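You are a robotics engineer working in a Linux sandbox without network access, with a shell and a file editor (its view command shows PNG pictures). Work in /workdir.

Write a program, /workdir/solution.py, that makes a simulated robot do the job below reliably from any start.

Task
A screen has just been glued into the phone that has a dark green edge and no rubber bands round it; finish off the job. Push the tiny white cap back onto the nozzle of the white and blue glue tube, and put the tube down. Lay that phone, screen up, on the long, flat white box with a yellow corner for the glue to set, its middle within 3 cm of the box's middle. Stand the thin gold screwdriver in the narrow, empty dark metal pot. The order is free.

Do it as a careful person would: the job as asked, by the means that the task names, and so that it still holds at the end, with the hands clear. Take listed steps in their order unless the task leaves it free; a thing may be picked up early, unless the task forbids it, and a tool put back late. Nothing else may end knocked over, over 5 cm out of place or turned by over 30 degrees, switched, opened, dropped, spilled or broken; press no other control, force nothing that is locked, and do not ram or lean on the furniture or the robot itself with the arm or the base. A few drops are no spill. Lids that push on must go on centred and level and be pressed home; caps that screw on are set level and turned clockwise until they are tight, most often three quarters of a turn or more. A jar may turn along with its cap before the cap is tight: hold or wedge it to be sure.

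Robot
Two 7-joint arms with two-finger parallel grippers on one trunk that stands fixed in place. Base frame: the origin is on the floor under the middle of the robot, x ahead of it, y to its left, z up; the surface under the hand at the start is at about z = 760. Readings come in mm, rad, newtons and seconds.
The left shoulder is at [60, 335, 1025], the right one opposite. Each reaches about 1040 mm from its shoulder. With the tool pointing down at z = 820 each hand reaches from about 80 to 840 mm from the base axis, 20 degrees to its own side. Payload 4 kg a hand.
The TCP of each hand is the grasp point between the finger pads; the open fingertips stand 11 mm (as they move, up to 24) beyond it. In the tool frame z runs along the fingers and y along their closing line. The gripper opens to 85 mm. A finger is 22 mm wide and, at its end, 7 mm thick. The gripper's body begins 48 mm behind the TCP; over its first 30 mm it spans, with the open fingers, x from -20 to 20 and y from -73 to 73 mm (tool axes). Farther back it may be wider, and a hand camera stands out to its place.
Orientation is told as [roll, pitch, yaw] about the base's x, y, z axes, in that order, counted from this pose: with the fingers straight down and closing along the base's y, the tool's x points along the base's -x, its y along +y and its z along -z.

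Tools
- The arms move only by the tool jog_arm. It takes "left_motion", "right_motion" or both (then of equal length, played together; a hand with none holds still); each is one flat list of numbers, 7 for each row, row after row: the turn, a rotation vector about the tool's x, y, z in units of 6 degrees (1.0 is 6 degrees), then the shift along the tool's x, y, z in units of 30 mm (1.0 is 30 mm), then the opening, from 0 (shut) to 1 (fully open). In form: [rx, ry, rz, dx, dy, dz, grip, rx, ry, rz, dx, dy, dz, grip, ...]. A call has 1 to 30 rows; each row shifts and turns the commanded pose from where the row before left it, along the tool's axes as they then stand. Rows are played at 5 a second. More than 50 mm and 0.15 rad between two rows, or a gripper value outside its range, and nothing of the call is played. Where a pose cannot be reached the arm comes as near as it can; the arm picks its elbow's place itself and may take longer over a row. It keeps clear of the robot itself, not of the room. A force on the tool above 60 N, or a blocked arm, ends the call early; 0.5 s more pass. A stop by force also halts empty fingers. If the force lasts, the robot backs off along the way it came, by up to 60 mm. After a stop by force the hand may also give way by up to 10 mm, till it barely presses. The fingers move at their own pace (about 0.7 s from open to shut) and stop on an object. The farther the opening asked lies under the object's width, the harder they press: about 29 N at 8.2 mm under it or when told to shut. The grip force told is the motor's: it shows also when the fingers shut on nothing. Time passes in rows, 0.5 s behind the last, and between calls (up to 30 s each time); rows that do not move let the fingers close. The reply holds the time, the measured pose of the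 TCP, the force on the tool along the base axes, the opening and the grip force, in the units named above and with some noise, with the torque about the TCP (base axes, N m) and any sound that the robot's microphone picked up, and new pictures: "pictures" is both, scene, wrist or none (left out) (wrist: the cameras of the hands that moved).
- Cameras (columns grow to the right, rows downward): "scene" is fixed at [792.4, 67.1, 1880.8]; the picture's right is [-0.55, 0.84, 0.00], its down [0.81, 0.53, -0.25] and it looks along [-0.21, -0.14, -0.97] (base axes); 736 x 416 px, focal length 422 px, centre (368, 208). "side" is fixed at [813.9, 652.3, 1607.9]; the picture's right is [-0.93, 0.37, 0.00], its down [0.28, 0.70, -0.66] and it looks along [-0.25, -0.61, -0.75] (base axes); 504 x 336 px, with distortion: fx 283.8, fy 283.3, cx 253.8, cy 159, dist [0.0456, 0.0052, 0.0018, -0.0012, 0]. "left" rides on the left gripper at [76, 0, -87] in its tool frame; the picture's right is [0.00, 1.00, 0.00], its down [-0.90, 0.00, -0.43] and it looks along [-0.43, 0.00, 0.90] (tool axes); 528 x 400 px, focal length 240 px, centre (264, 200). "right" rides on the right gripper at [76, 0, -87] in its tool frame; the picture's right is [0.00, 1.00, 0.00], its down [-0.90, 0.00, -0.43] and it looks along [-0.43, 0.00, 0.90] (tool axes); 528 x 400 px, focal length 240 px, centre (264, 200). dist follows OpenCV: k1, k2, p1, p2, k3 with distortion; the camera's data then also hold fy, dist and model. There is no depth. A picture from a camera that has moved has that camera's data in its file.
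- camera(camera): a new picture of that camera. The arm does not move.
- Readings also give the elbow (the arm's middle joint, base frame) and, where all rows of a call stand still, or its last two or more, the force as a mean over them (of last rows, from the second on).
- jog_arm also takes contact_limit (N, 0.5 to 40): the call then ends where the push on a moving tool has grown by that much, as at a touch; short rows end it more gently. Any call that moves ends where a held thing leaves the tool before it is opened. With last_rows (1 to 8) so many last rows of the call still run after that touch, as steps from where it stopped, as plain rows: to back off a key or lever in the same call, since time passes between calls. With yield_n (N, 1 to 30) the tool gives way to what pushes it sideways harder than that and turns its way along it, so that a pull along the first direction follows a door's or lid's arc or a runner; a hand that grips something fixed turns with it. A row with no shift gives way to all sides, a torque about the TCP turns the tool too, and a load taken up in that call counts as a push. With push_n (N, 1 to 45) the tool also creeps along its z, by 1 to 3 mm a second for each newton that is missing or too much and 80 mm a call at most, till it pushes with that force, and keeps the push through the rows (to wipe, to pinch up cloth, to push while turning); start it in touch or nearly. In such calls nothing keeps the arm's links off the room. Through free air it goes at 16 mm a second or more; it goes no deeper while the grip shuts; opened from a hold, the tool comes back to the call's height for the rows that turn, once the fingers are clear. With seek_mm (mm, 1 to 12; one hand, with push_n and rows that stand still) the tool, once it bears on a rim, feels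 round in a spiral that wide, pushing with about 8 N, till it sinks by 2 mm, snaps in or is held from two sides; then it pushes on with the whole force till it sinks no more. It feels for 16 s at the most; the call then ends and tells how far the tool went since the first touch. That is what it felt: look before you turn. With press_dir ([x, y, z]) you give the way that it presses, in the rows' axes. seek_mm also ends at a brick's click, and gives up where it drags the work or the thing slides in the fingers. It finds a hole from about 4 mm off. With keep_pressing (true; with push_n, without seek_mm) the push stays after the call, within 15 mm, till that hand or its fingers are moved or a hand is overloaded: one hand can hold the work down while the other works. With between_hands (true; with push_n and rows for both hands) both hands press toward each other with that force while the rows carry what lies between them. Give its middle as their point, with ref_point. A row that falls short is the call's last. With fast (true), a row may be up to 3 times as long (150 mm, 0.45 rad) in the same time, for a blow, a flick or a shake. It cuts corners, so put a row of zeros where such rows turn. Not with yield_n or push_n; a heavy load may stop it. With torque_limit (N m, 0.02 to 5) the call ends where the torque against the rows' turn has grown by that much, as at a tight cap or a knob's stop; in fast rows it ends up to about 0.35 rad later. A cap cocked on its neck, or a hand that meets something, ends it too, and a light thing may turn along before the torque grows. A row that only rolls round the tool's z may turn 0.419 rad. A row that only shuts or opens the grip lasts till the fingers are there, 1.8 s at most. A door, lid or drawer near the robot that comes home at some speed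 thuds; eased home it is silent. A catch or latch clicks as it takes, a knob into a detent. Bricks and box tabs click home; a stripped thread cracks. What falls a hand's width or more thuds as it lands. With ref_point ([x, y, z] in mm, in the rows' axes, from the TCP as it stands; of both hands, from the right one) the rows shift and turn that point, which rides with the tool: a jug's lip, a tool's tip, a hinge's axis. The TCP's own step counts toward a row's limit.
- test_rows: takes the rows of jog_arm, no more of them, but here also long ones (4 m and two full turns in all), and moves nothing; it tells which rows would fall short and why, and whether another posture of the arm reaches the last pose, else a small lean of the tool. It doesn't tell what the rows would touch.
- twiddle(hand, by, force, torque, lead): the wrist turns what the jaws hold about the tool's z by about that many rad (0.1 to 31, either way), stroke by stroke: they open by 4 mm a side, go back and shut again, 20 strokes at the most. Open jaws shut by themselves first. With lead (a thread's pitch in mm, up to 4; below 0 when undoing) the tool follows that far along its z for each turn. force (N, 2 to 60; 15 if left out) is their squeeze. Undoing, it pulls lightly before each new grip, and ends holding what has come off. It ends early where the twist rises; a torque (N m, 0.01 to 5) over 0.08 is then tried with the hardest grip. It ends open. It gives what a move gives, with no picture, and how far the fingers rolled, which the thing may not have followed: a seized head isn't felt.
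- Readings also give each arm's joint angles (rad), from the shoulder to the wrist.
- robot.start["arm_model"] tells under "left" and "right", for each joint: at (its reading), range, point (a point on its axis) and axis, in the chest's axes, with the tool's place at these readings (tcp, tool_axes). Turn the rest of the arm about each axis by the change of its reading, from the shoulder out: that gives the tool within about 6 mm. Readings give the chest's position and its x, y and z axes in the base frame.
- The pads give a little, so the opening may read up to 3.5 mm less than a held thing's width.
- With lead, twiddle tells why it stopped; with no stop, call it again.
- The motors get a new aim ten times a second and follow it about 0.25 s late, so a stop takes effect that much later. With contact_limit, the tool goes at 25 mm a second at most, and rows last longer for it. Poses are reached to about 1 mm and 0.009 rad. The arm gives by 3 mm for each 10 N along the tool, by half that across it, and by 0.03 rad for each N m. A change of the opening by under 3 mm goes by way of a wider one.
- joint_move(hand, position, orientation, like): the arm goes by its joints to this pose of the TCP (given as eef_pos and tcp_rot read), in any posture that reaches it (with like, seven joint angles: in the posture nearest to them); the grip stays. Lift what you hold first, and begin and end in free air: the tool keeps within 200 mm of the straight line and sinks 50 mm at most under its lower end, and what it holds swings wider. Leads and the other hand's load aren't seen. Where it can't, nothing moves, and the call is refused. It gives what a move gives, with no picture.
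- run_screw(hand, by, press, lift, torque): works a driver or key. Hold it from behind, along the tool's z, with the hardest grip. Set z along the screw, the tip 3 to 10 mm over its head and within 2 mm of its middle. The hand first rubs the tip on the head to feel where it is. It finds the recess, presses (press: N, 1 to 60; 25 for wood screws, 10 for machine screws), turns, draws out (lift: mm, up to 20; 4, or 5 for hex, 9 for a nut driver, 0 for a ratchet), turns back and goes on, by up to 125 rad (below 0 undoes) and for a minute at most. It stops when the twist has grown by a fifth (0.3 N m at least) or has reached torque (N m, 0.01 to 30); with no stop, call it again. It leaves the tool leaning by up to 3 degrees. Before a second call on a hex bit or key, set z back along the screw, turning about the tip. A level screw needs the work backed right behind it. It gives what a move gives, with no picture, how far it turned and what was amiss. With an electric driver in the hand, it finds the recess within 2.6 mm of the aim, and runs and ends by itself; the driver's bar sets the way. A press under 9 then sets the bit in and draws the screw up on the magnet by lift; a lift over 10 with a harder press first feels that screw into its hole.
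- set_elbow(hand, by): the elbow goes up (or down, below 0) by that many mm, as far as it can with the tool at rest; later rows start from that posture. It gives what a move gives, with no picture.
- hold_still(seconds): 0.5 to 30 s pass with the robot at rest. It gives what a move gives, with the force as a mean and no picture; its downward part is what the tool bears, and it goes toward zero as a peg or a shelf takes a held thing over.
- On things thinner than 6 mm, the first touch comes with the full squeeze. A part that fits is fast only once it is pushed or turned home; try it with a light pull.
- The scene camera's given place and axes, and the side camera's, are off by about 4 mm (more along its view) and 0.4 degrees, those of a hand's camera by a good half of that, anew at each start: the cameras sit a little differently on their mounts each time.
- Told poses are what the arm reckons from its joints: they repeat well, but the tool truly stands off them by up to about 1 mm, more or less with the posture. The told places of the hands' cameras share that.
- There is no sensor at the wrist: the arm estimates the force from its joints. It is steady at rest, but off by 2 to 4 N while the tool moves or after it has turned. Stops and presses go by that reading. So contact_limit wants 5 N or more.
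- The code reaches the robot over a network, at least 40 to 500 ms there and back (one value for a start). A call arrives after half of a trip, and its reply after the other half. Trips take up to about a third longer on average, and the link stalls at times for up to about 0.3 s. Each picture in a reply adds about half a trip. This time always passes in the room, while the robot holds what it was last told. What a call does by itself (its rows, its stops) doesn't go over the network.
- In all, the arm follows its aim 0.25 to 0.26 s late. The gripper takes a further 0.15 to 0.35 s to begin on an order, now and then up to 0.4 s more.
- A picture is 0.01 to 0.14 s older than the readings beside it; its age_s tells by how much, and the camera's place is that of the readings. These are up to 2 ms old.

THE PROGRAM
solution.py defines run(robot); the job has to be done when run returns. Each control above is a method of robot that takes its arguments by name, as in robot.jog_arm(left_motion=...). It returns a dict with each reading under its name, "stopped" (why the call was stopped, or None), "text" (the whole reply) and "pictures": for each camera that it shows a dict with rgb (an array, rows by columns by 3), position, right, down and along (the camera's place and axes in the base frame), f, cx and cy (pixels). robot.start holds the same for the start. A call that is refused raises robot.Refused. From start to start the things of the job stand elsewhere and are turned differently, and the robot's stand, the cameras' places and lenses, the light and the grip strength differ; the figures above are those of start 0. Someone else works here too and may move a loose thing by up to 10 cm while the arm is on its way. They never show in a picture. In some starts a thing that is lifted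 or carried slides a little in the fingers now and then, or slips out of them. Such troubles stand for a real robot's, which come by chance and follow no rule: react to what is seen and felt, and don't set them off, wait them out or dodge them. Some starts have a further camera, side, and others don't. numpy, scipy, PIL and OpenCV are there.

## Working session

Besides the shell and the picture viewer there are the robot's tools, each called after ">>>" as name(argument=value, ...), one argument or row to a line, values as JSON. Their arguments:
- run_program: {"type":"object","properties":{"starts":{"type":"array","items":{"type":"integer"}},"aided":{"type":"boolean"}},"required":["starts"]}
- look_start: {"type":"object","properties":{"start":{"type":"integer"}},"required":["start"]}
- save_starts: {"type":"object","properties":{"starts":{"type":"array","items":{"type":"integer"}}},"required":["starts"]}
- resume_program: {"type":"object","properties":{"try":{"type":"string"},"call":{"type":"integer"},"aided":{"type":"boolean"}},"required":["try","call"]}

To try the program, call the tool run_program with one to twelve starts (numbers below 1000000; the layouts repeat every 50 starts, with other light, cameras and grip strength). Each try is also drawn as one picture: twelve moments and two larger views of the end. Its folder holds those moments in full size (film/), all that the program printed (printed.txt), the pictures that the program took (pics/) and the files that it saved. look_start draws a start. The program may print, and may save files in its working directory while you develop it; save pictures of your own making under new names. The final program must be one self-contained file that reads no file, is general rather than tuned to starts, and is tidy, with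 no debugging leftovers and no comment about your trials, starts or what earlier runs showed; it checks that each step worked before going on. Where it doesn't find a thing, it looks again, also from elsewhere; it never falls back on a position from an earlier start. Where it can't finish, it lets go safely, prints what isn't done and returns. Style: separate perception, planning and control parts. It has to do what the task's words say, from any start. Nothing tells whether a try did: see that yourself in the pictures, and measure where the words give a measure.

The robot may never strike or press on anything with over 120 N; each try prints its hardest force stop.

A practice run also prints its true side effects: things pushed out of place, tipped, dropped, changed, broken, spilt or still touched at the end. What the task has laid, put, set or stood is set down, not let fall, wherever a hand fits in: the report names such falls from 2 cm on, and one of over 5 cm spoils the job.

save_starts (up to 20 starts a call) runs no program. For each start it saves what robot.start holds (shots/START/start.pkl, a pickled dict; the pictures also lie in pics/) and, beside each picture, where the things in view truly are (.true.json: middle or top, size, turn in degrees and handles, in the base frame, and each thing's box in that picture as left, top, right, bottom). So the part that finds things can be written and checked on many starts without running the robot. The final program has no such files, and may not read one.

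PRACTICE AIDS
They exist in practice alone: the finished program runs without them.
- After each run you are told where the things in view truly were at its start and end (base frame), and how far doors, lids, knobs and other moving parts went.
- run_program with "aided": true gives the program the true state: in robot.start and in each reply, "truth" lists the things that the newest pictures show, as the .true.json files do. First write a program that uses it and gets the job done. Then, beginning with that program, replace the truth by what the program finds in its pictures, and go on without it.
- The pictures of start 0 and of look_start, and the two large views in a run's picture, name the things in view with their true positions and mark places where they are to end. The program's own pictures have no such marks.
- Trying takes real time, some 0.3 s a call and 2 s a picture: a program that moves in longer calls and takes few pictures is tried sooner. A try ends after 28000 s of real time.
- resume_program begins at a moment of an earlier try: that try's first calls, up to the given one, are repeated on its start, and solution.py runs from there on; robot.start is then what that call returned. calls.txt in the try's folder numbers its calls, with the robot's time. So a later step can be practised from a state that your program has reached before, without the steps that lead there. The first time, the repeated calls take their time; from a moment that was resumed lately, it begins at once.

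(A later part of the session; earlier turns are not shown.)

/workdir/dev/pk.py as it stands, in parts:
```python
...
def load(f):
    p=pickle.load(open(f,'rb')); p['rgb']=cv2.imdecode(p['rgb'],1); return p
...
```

>>> run_program(
  starts=[0,1,3,4,5,7],
  aided=true,
)

```text
start 0: the program ran to its end; ended at 222 s after 127 calls; force stops 0; side effects: none; picture: runs/010_start0/film.png
truly, at the start (base frame, mm): glue tube middle [650.0, -61.0, 768.0], turned -90.0 degrees; green phone middle [713.0, 58.0, 764.0], turned -90.0 degrees; screen box middle [724.0, 353.0, 769.0], turned -76.0 degrees; pentalobe screwdriver middle [593.0, 131.0, 764.0], turned 122.0 degrees; steel pot middle [708.0, -428.0, 795.0], turned -37.0 degrees; glue cap middle [630.0, -150.0, 769.0], turned -90.0 degrees; watch display middle [620.0, -280.0, 764.0], turned -90.0 degrees
truly, at the end (base frame, mm): glue tube middle [651.0, -62.0, 768.0], turned -91.0 degrees; green phone middle [723.0, 353.0, 782.0], turned -76.0 degrees; screen box middle [724.0, 353.0, 769.0], turned -76.0 degrees; pentalobe screwdriver middle [707.0, -429.0, 814.0], turned 19.0 degrees; steel pot middle [708.0, -428.0, 795.0], turned -37.0 degrees; board brush middle [650.0, -499.0, 766.0], turned 0.0 degrees; watch display middle [620.0, -280.0, 764.0], turned -90.0 degrees; connector board middle [703.0, -609.0, 766.0], turned -6.0 degrees; camera parts box middle [700.0, -625.0, 772.0], turned -10.0 degrees; camera module middle [697.0, -641.0, 767.0], turned -14.0 degrees
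truly, parts that move: solder sucker plunger slides from 0 (shut) to 24 (open) mm: -0 at the start, -0 to -0 on the way, -0 at the end
 the tool got
left 5.979037148960295
  160 r jog_ [ 705.9 -406.   855.2] gap 28.1 F [-0.5, -0.3, -0.9] q [ 0.2  1.2 -0.3  1.   1.3  1.6  0.9] 
  163 r jog_ [ 702.9 -374.9  897.7] gap 28.1 F [-0.3, -0.3, 0.2] q [ 0.2  1.2 -0.3  1.   1.2  1.6  0.9] 
  164 r jog_ [ 702.6 -375.4  936.8] gap 28.1 F [-0.1, -0.9, -0.6] q [ 0.2  1.1 -0.3  0.9  1.2  1.7  1. ] 
  169 r jog_ [ 439.1 -430.   999.9] gap 85.1 F [1.0, -4.5, -0.8] q [-0.8  0.2 -0.6  1.9  0.   0.9  0.2] 
PICK phone left 10.0
  177 l jog_ [713.4  58.7 838. ] gap 84.7 F [3.0, -0.1, -1.8] q [ 0.3  1.1 -0.3  0.6  0.1  1.3  1.2] 
  178 l jog_ [712.8  59.  799.5] gap 84.7 F [1.7, 0.1, 0.8] q [ 0.2  1.2 -0.3  0.7  0.1  1.2  1.2] 
  181 l jog_ [712.7  59.4 777.8] gap 84.7 F [0.4, -1.2, -0.3] q [ 0.2  1.2 -0.2  0.7  0.1  1.2  1.2] 
left 0.8254090120926388
  184 l jog_ [713.   59.3 778.4] gap 74.1 F [-0.9, 0.6, 2.4] q [ 0.2  1.2 -0.2  0.7  0.1  1.2  1.2] 
  186 l jog_ [712.7  59.8 813. ] gap 74.1 F [2.3, -0.3, -6.2] q [ 0.2  1.2 -0.3  0.7  0.1  1.3  1.2] (array([ 1.,  1., -0.]), -90.0, 0)
  189 l jog_ [724.2 354.4 825. ] gap 74.1 F [3.0, -1.0, -3.4] q [-0.2  1.  -0.2  0.9  0.   1.2  1.4] (array([ 0.,  1., -0.]), -76.0, 0)
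  192 l jog_ [724.2 355.2 796.4] gap 74.1 F [0.4, -0.4, 2.5] q [-0.2  1.1 -0.2  0.9  0.1  1.1  1.4] (array([1., 1., 0.]), -76.0, 0)
left 1.842744646285339
  194 l jog_ [723.9 355.2 795.5] gap 85.1 F [-0.5, -0.8, 1.1] q [-0.2  1.1 -0.2  0.9  0.1  1.1  1.4] 
  196 l jog_ [723.6 355.3 856.3] gap 85.1 F [-0.7, 1.8, -1.8] q [-0.2  1.  -0.3  0.9  0.   1.2  1.4] 
    OFF [-0.1  1.   1.4] 0.005
  200 l jog_ [ 439.4  430.5 1000.5] gap 85.1 F [2.8, 1.0, -1.6] q [-0.2  0.1  0.1  1.9 -0.1  0.9  0.4] 
  203 l jog_ [520.3 130.6 993.9] gap 85.1 F [0.3, 1.5, -3.0] q [ 0.4  0.3 -0.1  1.8  0.4  0.7 -0.8] 
  206 l jog_ [553.1 264.9 988.9] gap 85.1 F [1.9, 0.6, -3.8] q [ 0.4  0.2  0.2  2.2  0.9  0.1 -1. ] 
  209 l jog_ [520.7 401.1 994.3] gap 85.1 F [0.8, -0.2, 0.0] q [-0.7  0.2 -0.6  2.   0.1  0.6  0.1] 
  211 l jog_ [ 439.6  430.6 1000.8] gap 85.1 F [2.5, -1.2, -2.2] q [-0.8  0.2 -0.6  1.9  0.   0.9  0.2] 
  214 r jog_ [ 520.2 -129.2  994.7] gap 85.1 F [2.0, -4.2, 0.2] q [ 0.1  0.3 -0.6  1.8  0.6  0.8 -1. ] 
  217 r jog_ [ 552.6 -265.5  989.5] gap 85.1 F [2.2, -4.7, 2.3] q [ 0.   0.2 -0.2  2.2  1.2  0.2 -1.3] 
  220 r jog_ [ 520.3 -399.5  993.5] gap 85.1 F [1.6, -4.8, 0.8] q [-1.1  0.3 -1.   1.9  0.4  0.6 -0.2] 
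  222 r jog_ [ 439.4 -430.4  999.5] gap 85.1 F [3.0, -4.6, -0.7] q [-1.2  0.3 -1.1  1.9  0.3  0.9  0. ]

start 1: the program ran to its end; ended at 216 s after 122 calls; force stops 0; side effects: none; picture: runs/010_start1/film.png
truly, at the start (base frame, mm): glue tube middle [649.0, -111.0, 768.0], turned -90.0 degrees; green phone middle [783.0, 79.0, 764.0], turned -90.0 degrees; screen box middle [764.0, 365.0, 769.0], turned -89.0 degrees; pentalobe screwdriver middle [753.0, -79.0, 764.0], turned 110.0 degrees; steel pot middle [554.0, -259.0, 795.0], turned -94.0 degrees; glue cap middle [630.0, -200.0, 769.0], turned -90.0 degrees; watch display middle [620.0, -330.0, 764.0], turned -90.0 degrees
truly, at the end (base frame, mm): glue tube middle [652.0, -108.0, 768.0], turned -91.0 degrees; green phone middle [764.0, 366.0, 782.0], turned 79.0 degrees; screen box middle [764.0, 365.0, 769.0], turned -89.0 degrees; pentalobe screwdriver middle [552.0, -255.0, 814.0], turned 127.0 degrees; steel pot middle [554.0, -259.0, 795.0], turned -93.0 degrees; watch display middle [620.0, -330.0, 764.0], turned -90.0 degrees; board brush middle [650.0, -550.0, 766.0], turned 0.0 degrees; connector board middle [703.0, -660.0, 766.0], turned -6.0 degrees; camera parts box middle [700.0, -675.0, 772.0], turned -10.0 degrees; camera module middle [697.0, -691.0, 767.0], turned -14.0 degrees
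truly, parts that move: solder sucker plunger slides from 0 (shut) to 24 (open) mm: -0 at the start, -0 to -0 on the way, -0 at the end
.4 F [0.4, -1.5, -1.7] q [ 0.1  1.  -0.7  1.5 -1.1  0.4 -1.2] 
    OFF [-0.   1.6  0.4] 0.002
  151 l jog_ [ 440.7  431.1 1003. ] gap 85.1 F [1.8, -1.4, -5.8] q [-0.7  0.1 -0.5  1.9  0.   0.9  0.3] 
    OFF [0.9 0.7 2.8] 0.007
PICK phone left 45.0
  158 l jog_ [782.3  83.4 839.4] gap 85.1 F [-0.8, -1.0, -2.8] q [-0.1  1.5 -1.   0.3  0.2  1.4  1.5] 
  160 l jog_ [782.5  83.6 801.4] gap 85.1 F [-0.1, -1.7, -3.0] q [-0.1  1.5 -0.9  0.3  0.2  1.3  1.5] 
    OFF [-0.5  1.5 -0.1] 0.003
  162 l jog_ [783.1  83.6 779.6] gap 85.1 F [0.1, 0.8, 1.7] q [-0.1  1.5 -0.9  0.3  0.2  1.3  1.5] 
left 1.476942502020473
  165 l jog_ [782.7  83.4 780.3] gap 73.9 F [1.1, 1.8, 2.3] q [-0.1  1.5 -0.9  0.3  0.2  1.3  1.5] 
    OFF [-0.3  1.3  0.8] 0.002
  167 l jog_ [782.6  82.9 814.3] gap 73.9 F [0.2, 0.1, -0.9] q [-0.1  1.5 -0.9  0.3  0.2  1.3  1.5] (array([0., 1., 0.]), -90.0, 0)
  174 l jog_ [764.4 361.9 827.5] gap 73.9 F [2.0, -0.1, -2.0] q [ 0.6  1.5  1.5  0.8 -0.7  1.3 -1.3] (array([ 0., -0.,  1.]), 79.0, 0)
    OFF [0.9 1.3 1.2] 0.005
  177 l jog_ [763.9 361.6 798.5] gap 73.9 F [-0.4, 0.2, -0.9] q [ 0.6  1.5  1.5  0.8 -0.7  1.3 -1.4] (array([ 0., -1.,  1.]), 79.0, 0)
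left 2.010335801739128
  180 l jog_ [763.9 361.5 798.6] gap 85.1 F [-0.7, -0.2, 0.2] q [ 0.6  1.5  1.5  0.8 -0.7  1.3 -1.4] 
    OFF [0.4 0.9 1.8] 0.002
  184 l jog_ [763.7 361.3 858.5] gap 85.1 F [-0.5, 0.3, -1.2] q [ 0.6  1.4  1.5  0.8 -0.6  1.4 -1.3] 
    OFF [0.2 0.7 1.7] 0.002
  188 l jog_ [ 440.7  430.8 1002.8] gap 85.1 F [-0.8, 0.4, 0.2] q [ 0.5  0.2  1.   1.9 -0.3  1.   0.6] 
    OFF [1.  0.7 2.6] 0.006
  193 l jog_ [521.7 129.6 994.5] gap 85.1 F [-0.5, -0.2, -0.3] q [ 1.2  0.3  0.8  1.8 -0.1  0.7 -0.4] 
  196 l jog_ [554.1 265.5 991.4] gap 85.1 F [-1.4, -0.1, -1.7] q [ 0.8  0.2  0.7  2.2 -0.   0.1 -0.1] 
    OFF [0.6 0.3 1.5] 0.008
  200 l jog_ [521.2 400.6 995.9] gap 85.1 F [-1.6, -0.9, -1.2] q [ 0.2  0.2  0.4  2.  -0.3  0.6  0.5] 
    OFF [0.5 0.4 2.5] 0.005
  204 l jog_ [ 441.1  430.6 1002.8] gap 85.1 F [0.1, -0.8, -1.5] q [ 0.1  0.1  0.5  1.9 -0.2  0.9  0.4] 
    OFF [1.2 0.4 2.6] 0.006
  208 r jog_ [ 521.  -129.4  993.7] gap 85.1 F [0.2, 2.3, -1.9] q [ 0.1  0.3 -0.6  1.8  0.6  0.8 -1. ] 
  210 r jog_ [ 553.5 -264.8  989.5] gap 85.1 F [-1.4, 4.7, -1.7] q [ 0.   0.2 -0.2  2.2  1.2  0.2 -1.4] 
  214 r jog_ [ 520.5 -400.   993.5] gap 85.1 F [-1.2, 2.4, -1.7] q [-1.   0.3 -1.   1.9  0.4  0.6 -0.2] 
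  216 r jog_ [ 439.9 -429.7 1000.2] gap 85.1 F [1.3, 3.2, -3.0] q [-1.2  0.3 -1.1  1.9  0.3  0.9  0. ]

start 3: the program ran to its end; ended at 202 s after 112 calls; force stops 0; side effects: none; picture: runs/010_start3/film.png
truly, at the start (base frame, mm): glue tube middle [699.0, -111.0, 768.0], turned -90.0 degrees; green phone middle [626.0, 188.0, 764.0], turned -90.0 degrees; screen box middle [809.0, 254.0, 769.0], turned 30.0 degrees; pentalobe screwdriver middle [600.0, -86.0, 764.0], turned -98.0 degrees; steel pot middle [670.0, -391.0, 795.0], turned 163.0 degrees; glue cap middle [680.0, -200.0, 769.0], turned -90.0 degrees
truly, at the end (base frame, mm): glue tube middle [700.0, -112.0, 768.0], turned -91.0 degrees; green phone middle [808.0, 254.0, 782.0], turned 30.0 degrees; screen box middle [809.0, 254.0, 769.0], turned 30.0 degrees; pentalobe screwdriver middle [671.0, -391.0, 814.0], turned -108.0 degrees; steel pot middle [670.0, -391.0, 795.0], turned 163.0 degrees; watch display middle [670.0, -330.0, 764.0], turned -90.0 degrees; board brush middle [700.0, -550.0, 766.0], turned 0.0 degrees
truly, parts that move: solder sucker plunger slides from 0 (shut) to 24 (open) mm: -0 at the start, -0 to -0 on the way, -0 at the end
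6 r jog_ [ 667.7 -368.3  853.9] gap 28.0 F [2.3, 0.3, 0.3] q [ 0.2  1.2 -0.4  1.1  1.3  1.6  0.8] 
  138 r jog_ [ 664.9 -337.1  896.4] gap 28.0 F [2.7, -0.7, -1.2] q [ 0.3  1.1 -0.4  1.1  1.2  1.7  0.8] 
  140 r jog_ [ 664.6 -338.   936.2] gap 28.0 F [1.0, 0.5, -1.6] q [ 0.3  1.  -0.4  1.1  1.2  1.7  0.9] 
  145 r jog_ [ 440.5 -430.8  999.7] gap 85.2 F [2.5, 1.3, -4.2] q [-0.8  0.2 -0.6  1.9  0.   0.9  0.2] 
PICK phone left 15.0
  152 l jog_ [626.4 187.3 838.9] gap 85.2 F [0.2, 0.3, -1.2] q [-0.1  0.9 -0.4  1.3  0.1  0.9  1.4] 
  154 l jog_ [625.6 187.3 800.6] gap 85.2 F [-1.0, 1.1, -1.1] q [-0.1  0.9 -0.4  1.4  0.1  0.9  1.4] 
  157 l jog_ [625.6 186.7 778. ] gap 85.2 F [0.6, -0.2, -0.4] q [-0.1  1.  -0.4  1.4  0.1  0.8  1.4] 
left 0.711017136887292
  159 l jog_ [625.9 186.9 778.3] gap 74.0 F [1.1, -0.5, 0.1] q [-0.1  1.  -0.4  1.4  0.1  0.8  1.4] 
  161 l jog_ [626.1 186.1 813.4] gap 74.0 F [0.0, -1.6, -2.6] q [-0.1  0.9 -0.4  1.3  0.1  0.9  1.4] (array([0., 0., 0.]), -90.0, 0)
  167 l jog_ [809.7 254.  824.1] gap 74.0 F [0.5, -0.7, -1.0] q [ 0.3  1.2  0.4  0.7 -0.2  1.1 -0.6] (array([ 0., -0., -0.]), 30.0, 0)
  170 l jog_ [809.9 254.5 796.3] gap 74.0 F [0.9, 0.4, 2.5] q [ 0.3  1.2  0.4  0.7 -0.2  1.1 -0.6] (array([0., 0., 0.]), 30.0, 0)
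left 1.5039522069818683
  173 l jog_ [809.6 254.4 796.3] gap 85.2 F [0.3, -0.1, 0.0] q [ 0.3  1.2  0.4  0.7 -0.2  1.1 -0.6] 
    OFF [-0.4 -0.1  1.5] 0.005
  175 l jog_ [809.7 254.5 855. ] gap 85.2 F [0.2, 0.1, -0.6] q [ 0.3  1.1  0.4  0.6 -0.2  1.2 -0.6] 
  179 l jog_ [438.9 429.6 999.1] gap 85.2 F [0.2, 0.2, -0.7] q [-0.1  0.1  0.2  1.9 -0.1  0.9  0.4] 
  183 l jog_ [570.7 129.5 992.7] gap 85.2 F [-0.2, -0.6, 0.9] q [ 0.5  0.4  0.1  1.7  0.3  0.7 -0.6] 
  185 l jog_ [602.6 264.5 988.4] gap 85.2 F [1.9, -0.3, -0.6] q [ 0.4  0.3  0.2  2.1  0.4  0.1 -0.6] 
    OFF [-1.1 -0.5 -1.1] 0.004
  188 l jog_ [570.2 399.3 993. ] gap 85.2 F [0.1, -1.0, -0.3] q [-0.4  0.3 -0.3  1.8  0.   0.6  0.1] 
  191 l jog_ [439.3 429.7 999.9] gap 85.2 F [-1.3, -1.8, 0.8] q [-0.5  0.1 -0.3  1.9 -0.   0.9  0.3] 
  194 r jog_ [ 571.8 -129.8  995.2] gap 85.2 F [4.8, 2.4, -3.5] q [ 0.1  0.4 -0.5  1.7  0.6  0.8 -0.9] 
    OFF [0.9 0.2 1.4] 0.01
  196 r jog_ [ 604.  -264.8  990. ] gap 85.2 F [4.5, 2.7, -1.3] q [ 0.   0.3 -0.2  2.   1.   0.2 -1.1] 
  199 r jog_ [ 570.9 -399.6  993.8] gap 85.2 F [4.6, 2.7, -2.3] q [-0.8  0.4 -0.8  1.8  0.4  0.6 -0.2] 
  202 r jog_ [ 440.1 -430.   999.3] gap 85.2 F [3.4, 0.5, -3.7] q [-1.1  0.2 -1.   1.9  0.2  0.9  0.1]

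start 4: the program crashed; ended at 15 s after 8 calls; force stops 0; side effects: none; picture: runs/010_start4/film.png
truly, at the start (base frame, mm): glue tube middle [699.0, -111.0, 768.0], turned -90.0 degrees; green phone middle [757.0, 85.0, 764.0], turned -90.0 degrees; screen box middle [737.0, 371.0, 769.0], turned 10.0 degrees; pentalobe screwdriver middle [579.0, 56.0, 764.0], turned 85.0 degrees; steel pot middle [611.0, -145.0, 795.0], turned -152.0 degrees
truly, at the end (base frame, mm): glue tube middle [699.0, -111.0, 768.0], turned -90.0 degrees; green phone middle [757.0, 85.0, 764.0], turned -90.0 degrees; screen box middle [737.0, 371.0, 769.0], turned 10.0 degrees; pentalobe screwdriver middle [579.0, 56.0, 764.0], turned 85.0 degrees; steel pot middle [611.0, -145.0, 795.0], turned -152.0 degrees
  7 l jog_ [570.8 130.4 994. ] gap 85.1 F [-1.2, -2.8, 5.8] q [ 0.7  0.4  0.3  1.7  0.1  0.7 -0.5] 
  10 l jog_ [602.8 264.7 989.8] gap 85.1 F [-0.8, -1.2, 4.4] q [ 0.5  0.3  0.4  2.1  0.2  0.1 -0.3] 
  12 l jog_ [569.4 400.5 993.9] gap 85.1 F [0.3, -2.3, 4.3] q [-0.2  0.3 -0.   1.8 -0.1  0.6  0.3] 
    OFF [-1.5  0.5  0.1] 0.003
  15 l jog_ [438.8 430.2 999.9] gap 85.1 F [1.0, -3.3, 4.2] q [-0.3  0.1  0.   1.9 -0.1  0.9  0.4] 
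Traceback (most recent call last):
  File "solution.py", line 821, in run
    j.survey(); j.home=list(j.truth.values())
    ~~~~~~~~^^
  File "solution.py", line 751, in survey
    h.opening=85; self.travel(h,frame(cam-Rr@[76,0,-87],Rr)); self.snap(s,'survey')
                  ~~~~~~~~~~~^^^^^^^^^^^^^^^^^^^^^^^^^^^^^^^
  File "solution.py", line 737, in travel
    if path is None: raise Trouble('no route')
                     ^^^^^^^^^^^^^^^^^^^^^^^^^
<run_path>.Trouble: no route

start 5: the program ran to its end; ended at 235 s after 144 calls; force stops 0; side effects: glue tube was pushed out of place; picture: runs/010_start5/film.png
truly, at the start (base frame, mm): glue tube middle [699.0, -111.0, 768.0], turned -90.0 degrees; green phone middle [837.0, -45.0, 764.0], turned -90.0 degrees; screen box middle [828.0, 134.0, 769.0], turned 25.0 degrees; pentalobe screwdriver middle [743.0, -194.0, 764.0], turned -56.0 degrees; steel pot middle [822.0, -320.0, 795.0], turned -125.0 degrees; watch display middle [670.0, -330.0, 764.0], turned -90.0 degrees; glue cap middle [680.0, -200.0, 769.0], turned -90.0 degrees
truly, at the end (base frame, mm): glue tube middle [716.0, 58.0, 768.0], turned 16.0 degrees; green phone middle [828.0, 115.0, 782.0], turned -149.0 degrees; screen box middle [828.0, 134.0, 769.0], turned 25.0 degrees; pentalobe screwdriver middle [821.0, -320.0, 814.0], turned 36.0 degrees; steel pot middle [822.0, -320.0, 795.0], turned -125.0 degrees; watch display middle [670.0, -330.0, 764.0], turned -90.0 degrees; board brush middle [700.0, -550.0, 766.0], turned 0.0 degrees
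truly, parts that move: solder sucker plunger slides from 0 (shut) to 24 (open) mm: -0 at the start, -0 to -0 on the way, -0 at the end; parts box lid turns from 0 (shut) to 110 (open) degrees: -0 at the start, -0 to -0 on the way, -0 at the end
  2.1  0.2] 0.004
PICK phone right 50.0
  187 r jog_ [830.6 -43.5 839.4] gap 85.2 F [-0.9, 0.9, 2.6] q [-0.1  1.4 -0.8  0.5 -0.   1.   1.3] 
  189 r jog_ [830.5 -44.3 801.1] gap 85.2 F [-2.6, 1.4, 2.5] q [-0.1  1.5 -0.8  0.5 -0.   1.   1.4] 
  191 r jog_ [830.8 -44.2 779.1] gap 85.2 F [0.5, -0.4, 0.3] q [-0.1  1.5 -0.8  0.5 -0.   1.   1.4] 
left 0.8980042619034085
  193 r jog_ [830.6 -44.3 779.1] gap 73.9 F [0.9, 0.4, -0.7] q [-0.1  1.5 -0.8  0.5 -0.   1.   1.4] 
  195 r jog_ [831.  -44.4 813.8] gap 73.9 F [1.0, -0.1, -3.9] q [-0.1  1.5 -0.8  0.5 -0.   1.   1.4] (array([0., 1., 0.]), -105.0, 0)
  198 r jog_ [826.  119.5 846.5] gap 39.6 F [2.7, -1.2, -2.4] q [ 0.6  1.1  0.1  1.  -0.3  0.2  0.2] (array([-41.,   7.,  28.]), -149.0, 0) stopped in row 11 (right hand): the held thing left the tool; the commanded pose is now the measured one
TROUBLE the phone slipped out of the right hand
  200 l jog_ [ 440.8  430.5 1000.1] gap 85.2 F [-1.4, -0.8, -0.8] q [-0.7  0.1 -0.4  1.9  0.   0.9  0.3] 
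  201 l jog_ [ 440.1  429.9 1059.7] gap 85.2 F [-0.4, -0.8, -1.0] q [-0.7  0.1 -0.4  1.8 -0.   1.1  0.3] 
  202 l jog_ [ 440.2  428.8 1000.2] gap 85.2 F [-0.6, 0.0, 0.5] q [-0.7  0.1 -0.4  1.9  0.   0.9  0.3] 
  204 r jog_ [826.6 118.4 845.7] gap 85.2 F [1.7, 0.1, -2.1] q [ 0.6  1.1  0.1  1.  -0.3  0.2  0.2] 
  205 r jog_ [826.  118.4 906.1] gap 85.2 F [3.4, 0.0, -2.3] q [ 0.6  1.   0.1  1.  -0.3  0.3  0.1] 
  210 r jog_ [ 435.4 -427.9 1000.1] gap 85.2 F [2.1, -1.5, -1.0] q [ 0.1  0.1  0.4  1.9 -0.1  0.9  0.4] 
    OFF [-3.9  2.   0.2] 0.01
  215 l jog_ [571.4 129.  992.9] gap 85.2 F [0.6, 0.4, -0.6] q [ 0.2  0.4 -0.4  1.7  0.6  0.8 -0.9] 
  217 l jog_ [603.4 264.8 989.9] gap 85.2 F [0.9, -0.9, 0.2] q [ 0.1  0.3 -0.1  2.   0.9  0.2 -1.1] 
  219 l jog_ [570.9 399.2 994.6] gap 85.2 F [-0.5, -0.2, -1.0] q [-0.8  0.4 -0.8  1.8  0.3  0.6 -0.1] 
  222 l jog_ [ 440.1  429.2 1000.2] gap 85.2 F [-1.4, 0.2, -2.2] q [-1.   0.2 -0.9  1.9  0.2  0.9  0.1] 
  225 r jog_ [ 569.5 -129.3  993. ] gap 85.2 F [1.4, -1.3, -1.8] q [ 0.7  0.4  0.3  1.7  0.1  0.7 -0.5] 
    OFF [-1.4  0.7 -0.8] 0.015
  227 r jog_ [ 600.3 -264.8  989.4] gap 85.2 F [2.0, 0.9, -1.2] q [ 0.5  0.3  0.4  2.1  0.2  0.1 -0.4] 
    OFF [-3.1  0.3 -0.2] 0.008
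  230 r jog_ [ 566.6 -399.2  993.9] gap 85.2 F [2.9, 1.3, -1.6] q [-0.2  0.3 -0.1  1.8 -0.1  0.6  0.2] 
    OFF [-4.   1.4  0.9] 0.009
  234 r jog_ [ 435.9 -428.1 1000. ] gap 85.2 F [3.8, -1.8, -1.8] q [-0.3  0.1 -0.   1.9 -0.1  0.9  0.3] 
    OFF [-3.7  2.2 -0.3] 0.008

start 7: the program ran to its end; ended at 184 s after 119 calls; force stops 0; side effects: none; picture: runs/010_start7/film.png
truly, at the start (base frame, mm): glue tube middle [649.0, -111.0, 768.0], turned -90.0 degrees; green phone middle [756.0, -12.0, 764.0], turned -90.0 degrees; screen box middle [768.0, 263.0, 769.0], turned -89.0 degrees; pentalobe screwdriver middle [753.0, -213.0, 764.0], turned 35.0 degrees; steel pot middle [557.0, -209.0, 795.0], turned 103.0 degrees; glue cap middle [630.0, -200.0, 769.0], turned -90.0 degrees; watch display middle [620.0, -330.0, 764.0], turned -90.0 degrees
truly, at the end (base frame, mm): glue tube middle [650.0, -113.0, 768.0], turned -92.0 degrees; green phone middle [768.0, 263.0, 782.0], turned -83.0 degrees; screen box middle [768.0, 263.0, 769.0], turned -89.0 degrees; pentalobe screwdriver middle [723.0, -156.0, 764.0], turned 95.0 degrees; steel pot middle [557.0, -209.0, 795.0], turned 103.0 degrees; watch display middle [620.0, -330.0, 764.0], turned -90.0 degrees; board brush middle [650.0, -550.0, 766.0], turned 0.0 degrees; glue cap middle [590.0, -112.0, 774.0], turned 169.0 degrees; connector board middle [703.0, -660.0, 766.0], turned -6.0 degrees; camera parts box middle [700.0, -675.0, 772.0], turned -10.0 degrees; camera module middle [697.0, -691.0, 767.0], turned -14.0 degrees; booster volt dial middle [565.0, 789.0, 778.0], turned to 0.0 degrees (shut 0.0, open 270.0)
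truly, parts that move: booster volt dial turns from 0 (shut) to 270 (open) degrees: 0 at the start, 0 to 0 on the way, 0 at the end; solder sucker plunger slides from 0 (shut) to 24 (open) mm: -0 at the start, -0 to -0 on the way, -0 at the end
 q [ 3.1 -1.3  1.7  0.7  1.2  1.6 -2. ]  right hand out of reach, approached as far as the arm can: row 1 (row 1: joint 1 at its end (1 is at the shoulder); short by 30.0 mm and 0.0 rad)
    OFF [ -0.6  -1.3 -70.3] 0.011
  136 r join [ 439.8 -430.  1099.5] gap 85.3 F [0.8, -0.2, 1.3] q [-0.3  0.1  0.1  1.7 -0.1  1.2  0.3] 
  138 r jog_ [ 440.  -430.1 1000.7] gap 85.3 F [1.3, 0.6, 1.6] q [-0.3  0.1  0.1  1.9 -0.1  0.9  0.4] 
PICK phone left 45.0
  144 l jog_ [755.7  -9.  839.1] gap 85.3 F [-1.8, 1.4, 0.4] q [-0.   1.4 -1.   0.5  0.2  1.2  1.4] 
  145 l jog_ [755.8  -9.1 801.5] gap 85.3 F [-2.7, 0.1, 1.6] q [-0.   1.5 -1.   0.5  0.2  1.1  1.4] 
  148 l jog_ [755.8  -8.8 779.9] gap 85.3 F [0.1, 1.7, -0.7] q [-0.   1.5 -1.   0.5  0.2  1.1  1.4] 
left 0.4639583507365315
  150 l jog_ [755.6  -8.5 780. ] gap 74.1 F [-0.1, 2.1, -0.3] q [-0.   1.5 -1.   0.5  0.2  1.1  1.4] 
  152 l jog_ [755.4  -8.4 814.5] gap 74.1 F [1.0, 0.8, -2.9] q [-0.   1.5 -1.   0.5  0.3  1.1  1.4] (array([ 0., -0., -0.]), -90.0, 0)
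  154 l jog_ [766.2 266.6 825.8] gap 74.1 F [0.3, 0.4, -1.7] q [-0.4  1.4 -1.   0.6  0.2  1.3  1.5] (array([ 0.,  0., -0.]), -83.0, 0)
  157 l jog_ [767.1 266.7 798. ] gap 74.1 F [0.8, -0.7, 0.8] q [-0.4  1.5 -1.   0.6  0.2  1.3  1.6] (array([ 0., -0.,  0.]), -83.0, 0)
left 1.526885010842048
  159 l jog_ [767.1 266.6 796.8] gap 85.3 F [0.6, 0.9, -0.4] q [-0.4  1.5 -1.   0.6  0.2  1.3  1.6] 
  160 l jog_ [766.6 267.  857.2] gap 85.3 F [1.1, 0.1, -2.0] q [-0.4  1.4 -1.   0.6  0.2  1.3  1.5] 
  165 l jog_ [ 439.6  430.5 1001.4] gap 85.3 F [2.1, -0.5, -1.6] q [-0.8  0.2 -0.6  1.9  0.1  0.9  0.2] 
    OFF [-0.4  0.5  1.4] 0.003
  168 l jog_ [521.7 129.5 994.2] gap 85.3 F [2.4, 0.0, -0.7] q [ 0.1  0.3 -0.6  1.8  0.6  0.8 -1. ] 
  170 l jog_ [553.6 265.7 990.5] gap 85.3 F [2.5, -0.5, -1.5] q [-0.   0.2 -0.3  2.2  1.2  0.2 -1.3] 
  173 l jog_ [520.2 400.2 995.1] gap 85.3 F [2.8, 0.5, -1.5] q [-1.1  0.3 -1.1  1.9  0.4  0.6 -0.2] 
    OFF [-0.7  0.2  1.3] 0.006
  175 l jog_ [ 440.   429.8 1001.1] gap 85.3 F [2.1, -0.6, -2.1] q [-1.2  0.3 -1.2  1.9  0.3  1.  -0. ] 
  178 r jog_ [ 520.  -129.6  993.7] gap 85.3 F [0.1, 0.4, -0.1] q [ 0.4  0.3 -0.1  1.8  0.4  0.7 -0.8] 
  180 r jog_ [ 553.1 -264.5  989.4] gap 85.3 F [-0.3, 1.7, -0.5] q [ 0.4  0.2  0.2  2.2  0.9  0.1 -1.1] 
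  182 r jog_ [ 520.8 -398.8  994.6] gap 85.3 F [0.5, 2.7, -0.1] q [-0.8  0.2 -0.7  1.9  0.1  0.6  0.1] 
  184 r jog_ [ 439.3 -429.8 1000.8] gap 85.3 F [2.0, 1.8, 0.5] q [-0.9  0.2 -0.7  1.9  0.1  0.9  0.2]
```

```bash
cd /workdir; for s in 0 1 3 5 7; do echo "== $s"; grep -nE "PICK|MOVED|TROUBLE|SHORT|SOUND|PULL|PUSH|stopped|reach|heard" runs/010_start$s/printed.txt | cut -c1-260; done
```

```text
== 0
9:PICK tube left 15.0
17:PICK cap right 0.0
27:  72 r jog_ [640.5 -20.7 851.2] gap 10.3 F [0.9, -0.4, -1.0] q [-0.3  1.3 -0.9  1.3 -0.3  0.7  0.2] (array([-1.,  0.,  0.]), -90.0, 60) heard: snap stopped in row 12 (right hand): the force on the tool changed by as much as was asked; the commanded pose now
28:SOUND ['snap', ''] -15.47794549146841
30:PULL 2.815063509461131 2.455255888325776
41:PICK driver left 0.0
54:PICK driver right 30.0
63:  158 r jog_ [ 706.7 -405.7  855.6] gap 8.4 F [0.2, 0.0, 0.3] q [ 0.2  1.2 -0.3  1.   1.3  1.6  0.9] (array([ 1., -1.,  1.]), 8.0, 89) stopped in row 18 (right hand): the force on the tool changed by as much as was asked; the commanded pose now lies on the 
69:PICK phone left 10.0
== 1
9:PICK tube left 15.0
17:PICK cap right 0.0
27:  76 r jog_ [639.7 -17.  848.7] gap 10.6 F [-3.9, -13.3, 7.3] q [-0.3  1.3 -0.9  1.3 -0.3  0.7  0.2] (array([ 0., -1., -1.]), -90.0, 60) heard: snap
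28:SOUND ['snap', '', ''] -17.37698359714503
31:PULL 1.9588457268120212 2.3320508075689
43:PICK driver left 30.0
53:  140 l jog_ [ 551.5 -236.5  855.1] gap 7.3 F [-0.1, -1.3, 0.3] q [ 0.2  1.2 -0.8  1.4 -1.1  0.2 -1. ] (array([ 2., -1., -1.]), -50.0, 89) stopped in row 18 (left hand): the force on the tool changed by as much as was asked; the commanded pose now lies on t
62:PICK phone left 45.0
== 3
9:PICK tube left 20.0
17:PICK cap right 0.0
29:  77 r jog_ [689.5 -19.4 851.3] gap 10.5 F [-0.5, 0.2, -0.1] q [-0.3  1.3 -0.9  1.1 -0.2  0.9  0.1] (array([ 0., -1.,  0.]), -89.0, 60) heard: snap stopped in row 12 (right hand): the force on the tool changed by as much as was asked; the commanded pose now
30:SOUND ['snap', ''] -15.70115057222525
33:PULL 2.1222431864335194 1.9490381056766353
44:PICK driver right 30.0
53:  134 r jog_ [ 667.7 -368.3  853.8] gap 7.2 F [2.9, 1.1, 0.5] q [ 0.2  1.2 -0.4  1.1  1.3  1.6  0.8] (array([ 0.,  0., -0.]), 92.0, 90) stopped in row 18 (right hand): the force on the tool changed by as much as was asked; the commanded pose now lies on the
59:PICK phone left 15.0
== 5
10:PICK tube left 20.0
20:PICK cap right 0.0
30:  64 r jog_ [686.1 -48.9 868.5] gap 0.0 F [-3.1, 0.1, 0.5] q [-0.4  1.3 -1.   1.1 -0.1  0.9  0.1] (array([-39., 116., -14.]), 150.0, 97) heard: thud stopped in row 1 (right hand): the held thing left the tool; the commanded pose is now the measured one
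31:TROUBLE the cap slipped out of the right hand
38:PICK driver right 0.0
52:PICK driver right 30.0
73:PUSH phone [-5.20000000e+01 -1.15463195e-14 -0.00000000e+00] [812.70119735 -36.85331439 764.        ] -105.27517207098546
83:MOVED phone [837. -45. 764.] [831. -40. 764.]
84:PUSHED [831. -40. 764.] -105.00000000000001
87:PICK phone right 50.0
94:  198 r jog_ [826.  119.5 846.5] gap 39.6 F [2.7, -1.2, -2.4] q [ 0.6  1.1  0.1  1.  -0.3  0.2  0.2] (array([-41.,   7.,  28.]), -149.0, 0) stopped in row 11 (right hand): the held thing left the tool; the commanded pose is now the measured one
95:TROUBLE the phone slipped out of the right hand
== 7
9:PICK tube left 15.0
17:PICK cap right 0.0
27:  67 r jog_ [640.5 -21.2 851.2] gap 10.4 F [0.5, -0.9, 0.4] q [ 2.6 -1.5  1.7  1.4  0.5  0.8 -0.3] (array([ 0.,  0., -1.]), -90.0, 60) heard: snap stopped in row 12 (right hand): the force on the tool changed by as much as was asked; the commanded pose now 
28:SOUND ['snap', ''] -15.018137870333035
30:PULL 2.3820508075689113 2.395448267190435
41:PICK driver right 5.0
48:  111 r jog_ [ 722.1 -140.1  830.8] gap 7.1 F [1.9, -0.1, -0.8] q [ 3.1 -1.4  1.7  0.7  1.3  1.6 -2. ] (array([ 1., -1., -0.]), 99.0, 2) right hand out of reach, approached as far as the arm can: row 11 (row 11: joint 1 at its end (1 is at the shoulder); sh
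50:SHORT (np.float64(155.44726728965355), np.float64(2.204952805952649))
51:  113 r jog_ [ 722.2 -142.4  841.6] gap 7.1 F [0.9, -0.3, -0.1] q [ 3.1 -1.4  1.7  0.7  1.3  1.6 -2. ] (array([ 0., -1., -0.]), 98.0, 2) right hand out of reach, approached as far as the arm can: row 1 (row 1: joint 1 at its end (1 is at the shoulder); shor
53:TROUBLE the right arm finds no posture: it found no way there; nothing moved
58:  121 r jog_ [ 722.4 -143.1  851.5] gap 85.3 F [0.5, 0.0, 0.3] q [ 3.1 -1.4  1.7  0.7  1.3  1.6 -2. ]  right hand out of reach, approached as far as the arm can: row 1 (row 1: joint 1 at its end (1 is at the shoulder); short by 20.0 mm and 0.0 rad)
60:  124 r jog_ [ 723.1 -145.9  863.6] gap 85.3 F [0.0, -0.1, -0.3] q [ 3.1 -1.3  1.7  0.7  1.2  1.6 -2. ]  right hand out of reach, approached as far as the arm can: row 1 (row 1: joint 1 at its end (1 is at the shoulder); short by 24.0 mm and 0.017 rad)
62:SHORT (np.float64(423.6712640715676), np.float64(1.4509742555657885))
63:  126 r jog_ [ 722.5 -147.   873.5] gap 85.3 F [1.5, 0.9, 1.2] q [ 3.1 -1.3  1.7  0.7  1.2  1.6 -2. ]  right hand out of reach, approached as far as the arm can: row 1 (row 1: joint 1 at its end (1 is at the shoulder); short by 30.0 mm and 0.0 rad)
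67:PICK phone left 45.0
```

```bash
cd /workdir && sed -n '1,8p;20,32p;73,84p' runs/010_start5/printed.txt | cut -c1-200; echo; sed -n '1,9p' runs/010_start7/printed.txt | cut -c1-200; python3 - <<'E'
import pickle,numpy as np
for s in range(35):
    st=pickle.load(open(f'shots/{s}/start.pkl','rb'))
    print(s,np.round(st['left_eef_pos']).astype(int),np.round(st['left_tcp_rot'],1),np.round(st['left_joint angles'],1),'|',np.round(st['right_eef_pos']).astype(int),np.round(st['right_tcp_rot'],1),np.round(st['right_joint angles'],1)) if s<12 else None
print(st['arm_model']['left']['range'])
E
```

```text
  6 l jog_ [570.7 130.3 994. ] gap 85.2 F [-0.1, -7.6, -8.2] q [ 0.7  0.4  0.2  1.7  0.2  0.7 -0.5] 
  9 l jog_ [602.5 265.1 989.5] gap 85.2 F [0.8, -5.6, -9.4] q [ 0.5  0.3  0.3  2.1  0.3  0.1 -0.4] 
  11 l jog_ [569.4 400.  994.4] gap 85.2 F [1.0, -6.4, -10.2] q [-0.3  0.3 -0.1  1.8 -0.1  0.6  0.2] 
    OFF [-1.5  0.   0.6] 0.004
  13 l jog_ [439.1 430.1 999.8] gap 85.2 F [0.3, -6.9, -9.9] q [-0.4  0.1 -0.1  1.9 -0.1  0.9  0.3] 
  19 r jog_ [ 571.  -129.3  994.3] gap 85.2 F [4.1, 1.7, -2.9] q [ 0.4  0.4 -0.2  1.7  0.4  0.7 -0.8] 
  22 r jog_ [ 603.2 -264.9  988.9] gap 85.2 F [3.7, 3.6, -2.7] q [ 0.3  0.3  0.1  2.   0.7  0.1 -0.8] 
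  24 r jog_ [ 570.9 -399.5  993.8] gap 85.2 F [4.1, 2.8, -2.0] q [-0.6  0.3 -0.5  1.8  0.2  0.6  0. ] 
PICK cap right 0.0
  49 r jog_ [ 679.1 -198.7  847.6] gap 34.3 F [3.5, 1.0, -2.0] q [ 0.   1.  -0.4  1.   0.4  1.2 -0.4] 
    OFF [-0.9  1.3 -0.7] 0.003
  50 r jog_ [ 679.8 -199.3  810.2] gap 34.3 F [3.4, 0.3, -2.0] q [ 0.   1.  -0.4  1.   0.4  1.1 -0.4] 
  52 r jog_ [ 679.5 -199.3  788.2] gap 34.3 F [-0.2, 1.2, 0.1] q [ 0.   1.1 -0.4  1.1  0.4  1.1 -0.4] 
left 0.8647548985496403
  54 r jog_ [ 679.5 -199.3  788.4] gap 10.3 F [-0.1, 1.3, 0.4] q [ 0.   1.1 -0.4  1.1  0.4  1.1 -0.4] 
  57 r jog_ [ 679.9 -199.8  823.2] gap 10.3 F [-0.4, -0.3, -0.5] q [ 0.   1.  -0.4  1.   0.4  1.2 -0.4] (array([-0., -1., -0.]), -90.0, 0)
  60 r jog_ [687.1 -85.6 890.2] gap 10.3 F [-2.8, 0.5, 1.3] q [-0.4  1.3 -1.   1.1 -0.1  1.   0.1] (array([-1., -1., -0.]), -90.0, 60)
  62 r jog_ [686.5 -64.7 877.5] gap 10.3 F [-3.9, 0.1, 2.3] q [-0.4  1.3 -1.   1.1 -0.1  0.9  0.1] (array([ 0., -1., -0.]), -90.0, 60)
  64 r jog_ [686.1 -48.9 868.5] gap 0.0 F [-3.1, 0.1, 0.5] q [-0.4  1.3 -1.   1.1 -0.1  0.9  0.1] (array([-39., 116., -14.]), 150.0, 97) heard: thud stopped in row 1 (right hand): the held thing left 
TROUBLE the cap slipped out of the right hand
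  66 l jog_ [685.8  27.4 842.7] gap 85.2 F [0.1, 1.4, 1.6] q [ 0.4  1.1  0.1  0.6 -0.1  1.4 -2. ] 
PUSH phone [-5.20000000e+01 -1.15463195e-14 -0.00000000e+00] [812.70119735 -36.85331439 764.        ] -105.27517207098546
  159 r jog_ [885.8 -98.9 851.3] gap 0.0 F [2.6, 2.2, -2.1] q [ 0.4  1.2  0.   0.7  0.2  0.7 -0.5] 
  163 r jog_ [ 883.4 -100.5  800.4] gap 0.0 F [2.7, 3.3, -0.6] q [ 0.4  1.2  0.1  0.7  0.2  0.6 -0.5] 
    OFF [-2.1 -0.  -7.1] 0.007
  167 r jog_ [887.  -99.  794.8] gap 0.0 F [0.6, -0.4, -3.0] q [ 0.4  1.2  0.1  0.7  0.2  0.6 -0.5] 
  171 r jog_ [ 835.5 -100.   794.1] gap 0.0 F [3.1, 1.3, 6.0] q [ 0.4  1.1  0.1  1.1  0.3  0.4 -0.6] 
  173 r jog_ [837.  -99.5 794.1] gap 0.0 F [-4.7, 0.4, 8.7] q [ 0.4  1.1  0.1  1.   0.3  0.4 -0.6] 
    OFF [-2.5  0.5  0. ] 0.008
  176 r jog_ [ 836.9 -100.   847.3] gap 0.0 F [-0.6, 0.6, -0.5] q [ 0.4  1.   0.1  1.   0.3  0.5 -0.6] 
    OFF [-2.3  0.1 -6.6] 0.013
MOVED phone [837. -45. 764.] [831. -40. 764.]
PUSHED [831. -40. 764.] -105.00000000000001

  6 l jog_ [521.  129.8 994.7] gap 85.3 F [3.7, 1.9, -0.8] q [ 0.6  0.3  0.   1.8  0.3  0.7 -0.8] 
  9 l jog_ [553.1 265.2 989.6] gap 85.3 F [3.4, 1.6, 0.6] q [ 0.6  0.2  0.4  2.2  0.8  0.1 -1. ] 
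  11 l jog_ [520.8 399.4 994.8] gap 85.3 F [2.5, 2.0, -0.4] q [-0.6  0.2 -0.5  2.   0.   0.6  0.2] 
  13 l jog_ [ 440.   430.  1000.9] gap 85.3 F [3.3, 1.8, -1.7] q [-0.7  0.1 -0.4  1.9  0.   0.9  0.3] 
  20 r jog_ [ 520.4 -129.5  993.9] gap 85.3 F [1.3, 2.0, 0.5] q [ 3.1 -0.3  2.4  1.8  0.7  0.8 -1. ] 
  22 r jog_ [ 553.3 -265.1  989.8] gap 85.3 F [0.4, 3.1, -1.0] q [ 2.7 -0.2  2.4  2.2  1.3  0.2 -1.4] 
  24 r jog_ [ 520.3 -400.4  993.9] gap 85.3 F [2.4, 3.3, 0.0] q [ 1.8 -0.5  1.7  2.   0.7  0.7 -0.5] 
  26 r jog_ [ 439.5 -429.5  999.8] gap 85.3 F [3.9, 1.9, 0.8] q [ 1.7 -0.5  1.6  1.9  0.6  1.1 -0.3] 
PICK tube left 15.0
0 [ 416  196 1075] [ 0. -0.  0.] [ 0.   0.2 -0.4  1.6  0.1  1.4  2.7] | [ 512 -182 1047] [0. 0. 0.] [-0.2  0.5 -0.8  1.3  0.4  1.4  2.5]
1 [ 498  218 1057] [ 0. -0.  0.] [-0.3  0.5 -0.8  1.4  0.3  1.4  2.6] | [ 498 -218 1044] [ 0.  0. -0.] [-0.3  0.5 -0.8  1.4  0.3  1.4  2.6]
2 [ 435  150 1086] [0. 0. 0.] [-0.1  0.4 -0.8  1.4  0.3  1.5  2.4] | [ 409 -210 1139] [0. 0. 0.] [-0.5  0.3 -1.1  1.4  0.3  1.6  2.5]
3 [ 433  155 1081] [0. 0. 0.] [ 0.1  0.3 -0.5  1.5  0.1  1.4  2.6] | [ 415 -199 1113] [0. 0. 0.] [-0.5  0.3 -1.2  1.4  0.3  1.6  2.5]
4 [ 491  234 1048] [-0. -0.  0.] [-0.2  0.4 -0.6  1.4  0.2  1.4  2.7] | [ 316 -566 1062] [ 0. -0. -0.] [-0.7  0.1  0.1  1.7 -0.   1.3 -2.4]
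5 [ 442  126 1095] [-0. -0. -0.] [ 0.1  0.3 -0.6  1.3  0.2  1.5  2.5] | [ 476 -263 1072] [ 0.  0. -0.] [-0.6  0.6 -1.4  1.4  0.6  1.6  2.4]
6 [ 367   84 1137] [0. 0. 0.] [ 0.4  0.2 -0.4  1.3  0.1  1.6  2.4] | [ 479 -257 1081] [ 0. -0. -0.] [-0.5  0.5 -1.2  1.4  0.4  1.5  2.5]
7 [ 430  164 1075] [ 0.  0. -0.] [-0.3  0.4 -1.1  1.5  0.3  1.5  2.4] | [ 385 -252 1121] [-0. -0.  0.] [ 2.2 -0.5  1.3  1.6  0.5  1.7  2.3]
8 [ 458  293 1091] [ 0. -0.  0.] [-0.7  0.5 -1.3  1.5  0.5  1.6  2.6] | [ 445 -117 1084] [0. 0. 0.] [ 0.1  0.4 -0.6  1.4  0.2  1.5  2.5]
9 [ 438  142 1077] [0. 0. 0.] [ 0.1  0.3 -0.5  1.4  0.1  1.4  2.5] | [ 488 -238 1073] [ 0. -0.  0.] [-0.5  0.5 -1.2  1.4  0.5  1.5  2.5]
10 [ 435  149 1140] [0. 0. 0.] [ 0.1  0.3 -0.5  1.3  0.1  1.6  2.6] | [ 404 -219 1114] [ 0. -0.  0.] [-0.6  0.3 -1.3  1.5  0.3  1.6  2.5]
11 [ 420  187 1121] [0. 0. 0.] [-0.1  0.2 -0.5  1.4  0.1  1.5  2.7] | [ 432 -159 1143] [0. 0. 0.] [-0.   0.3 -0.6  1.3  0.2  1.6  2.6]
[[-3.05433, 3.05433], [-2.19911, 2.19911], [-3.05433, 3.05433], [0.03491, 2.53073], [-3.05433, 3.05433], [-2.04204, 2.04204], [-3.05433, 3.05433]]
```

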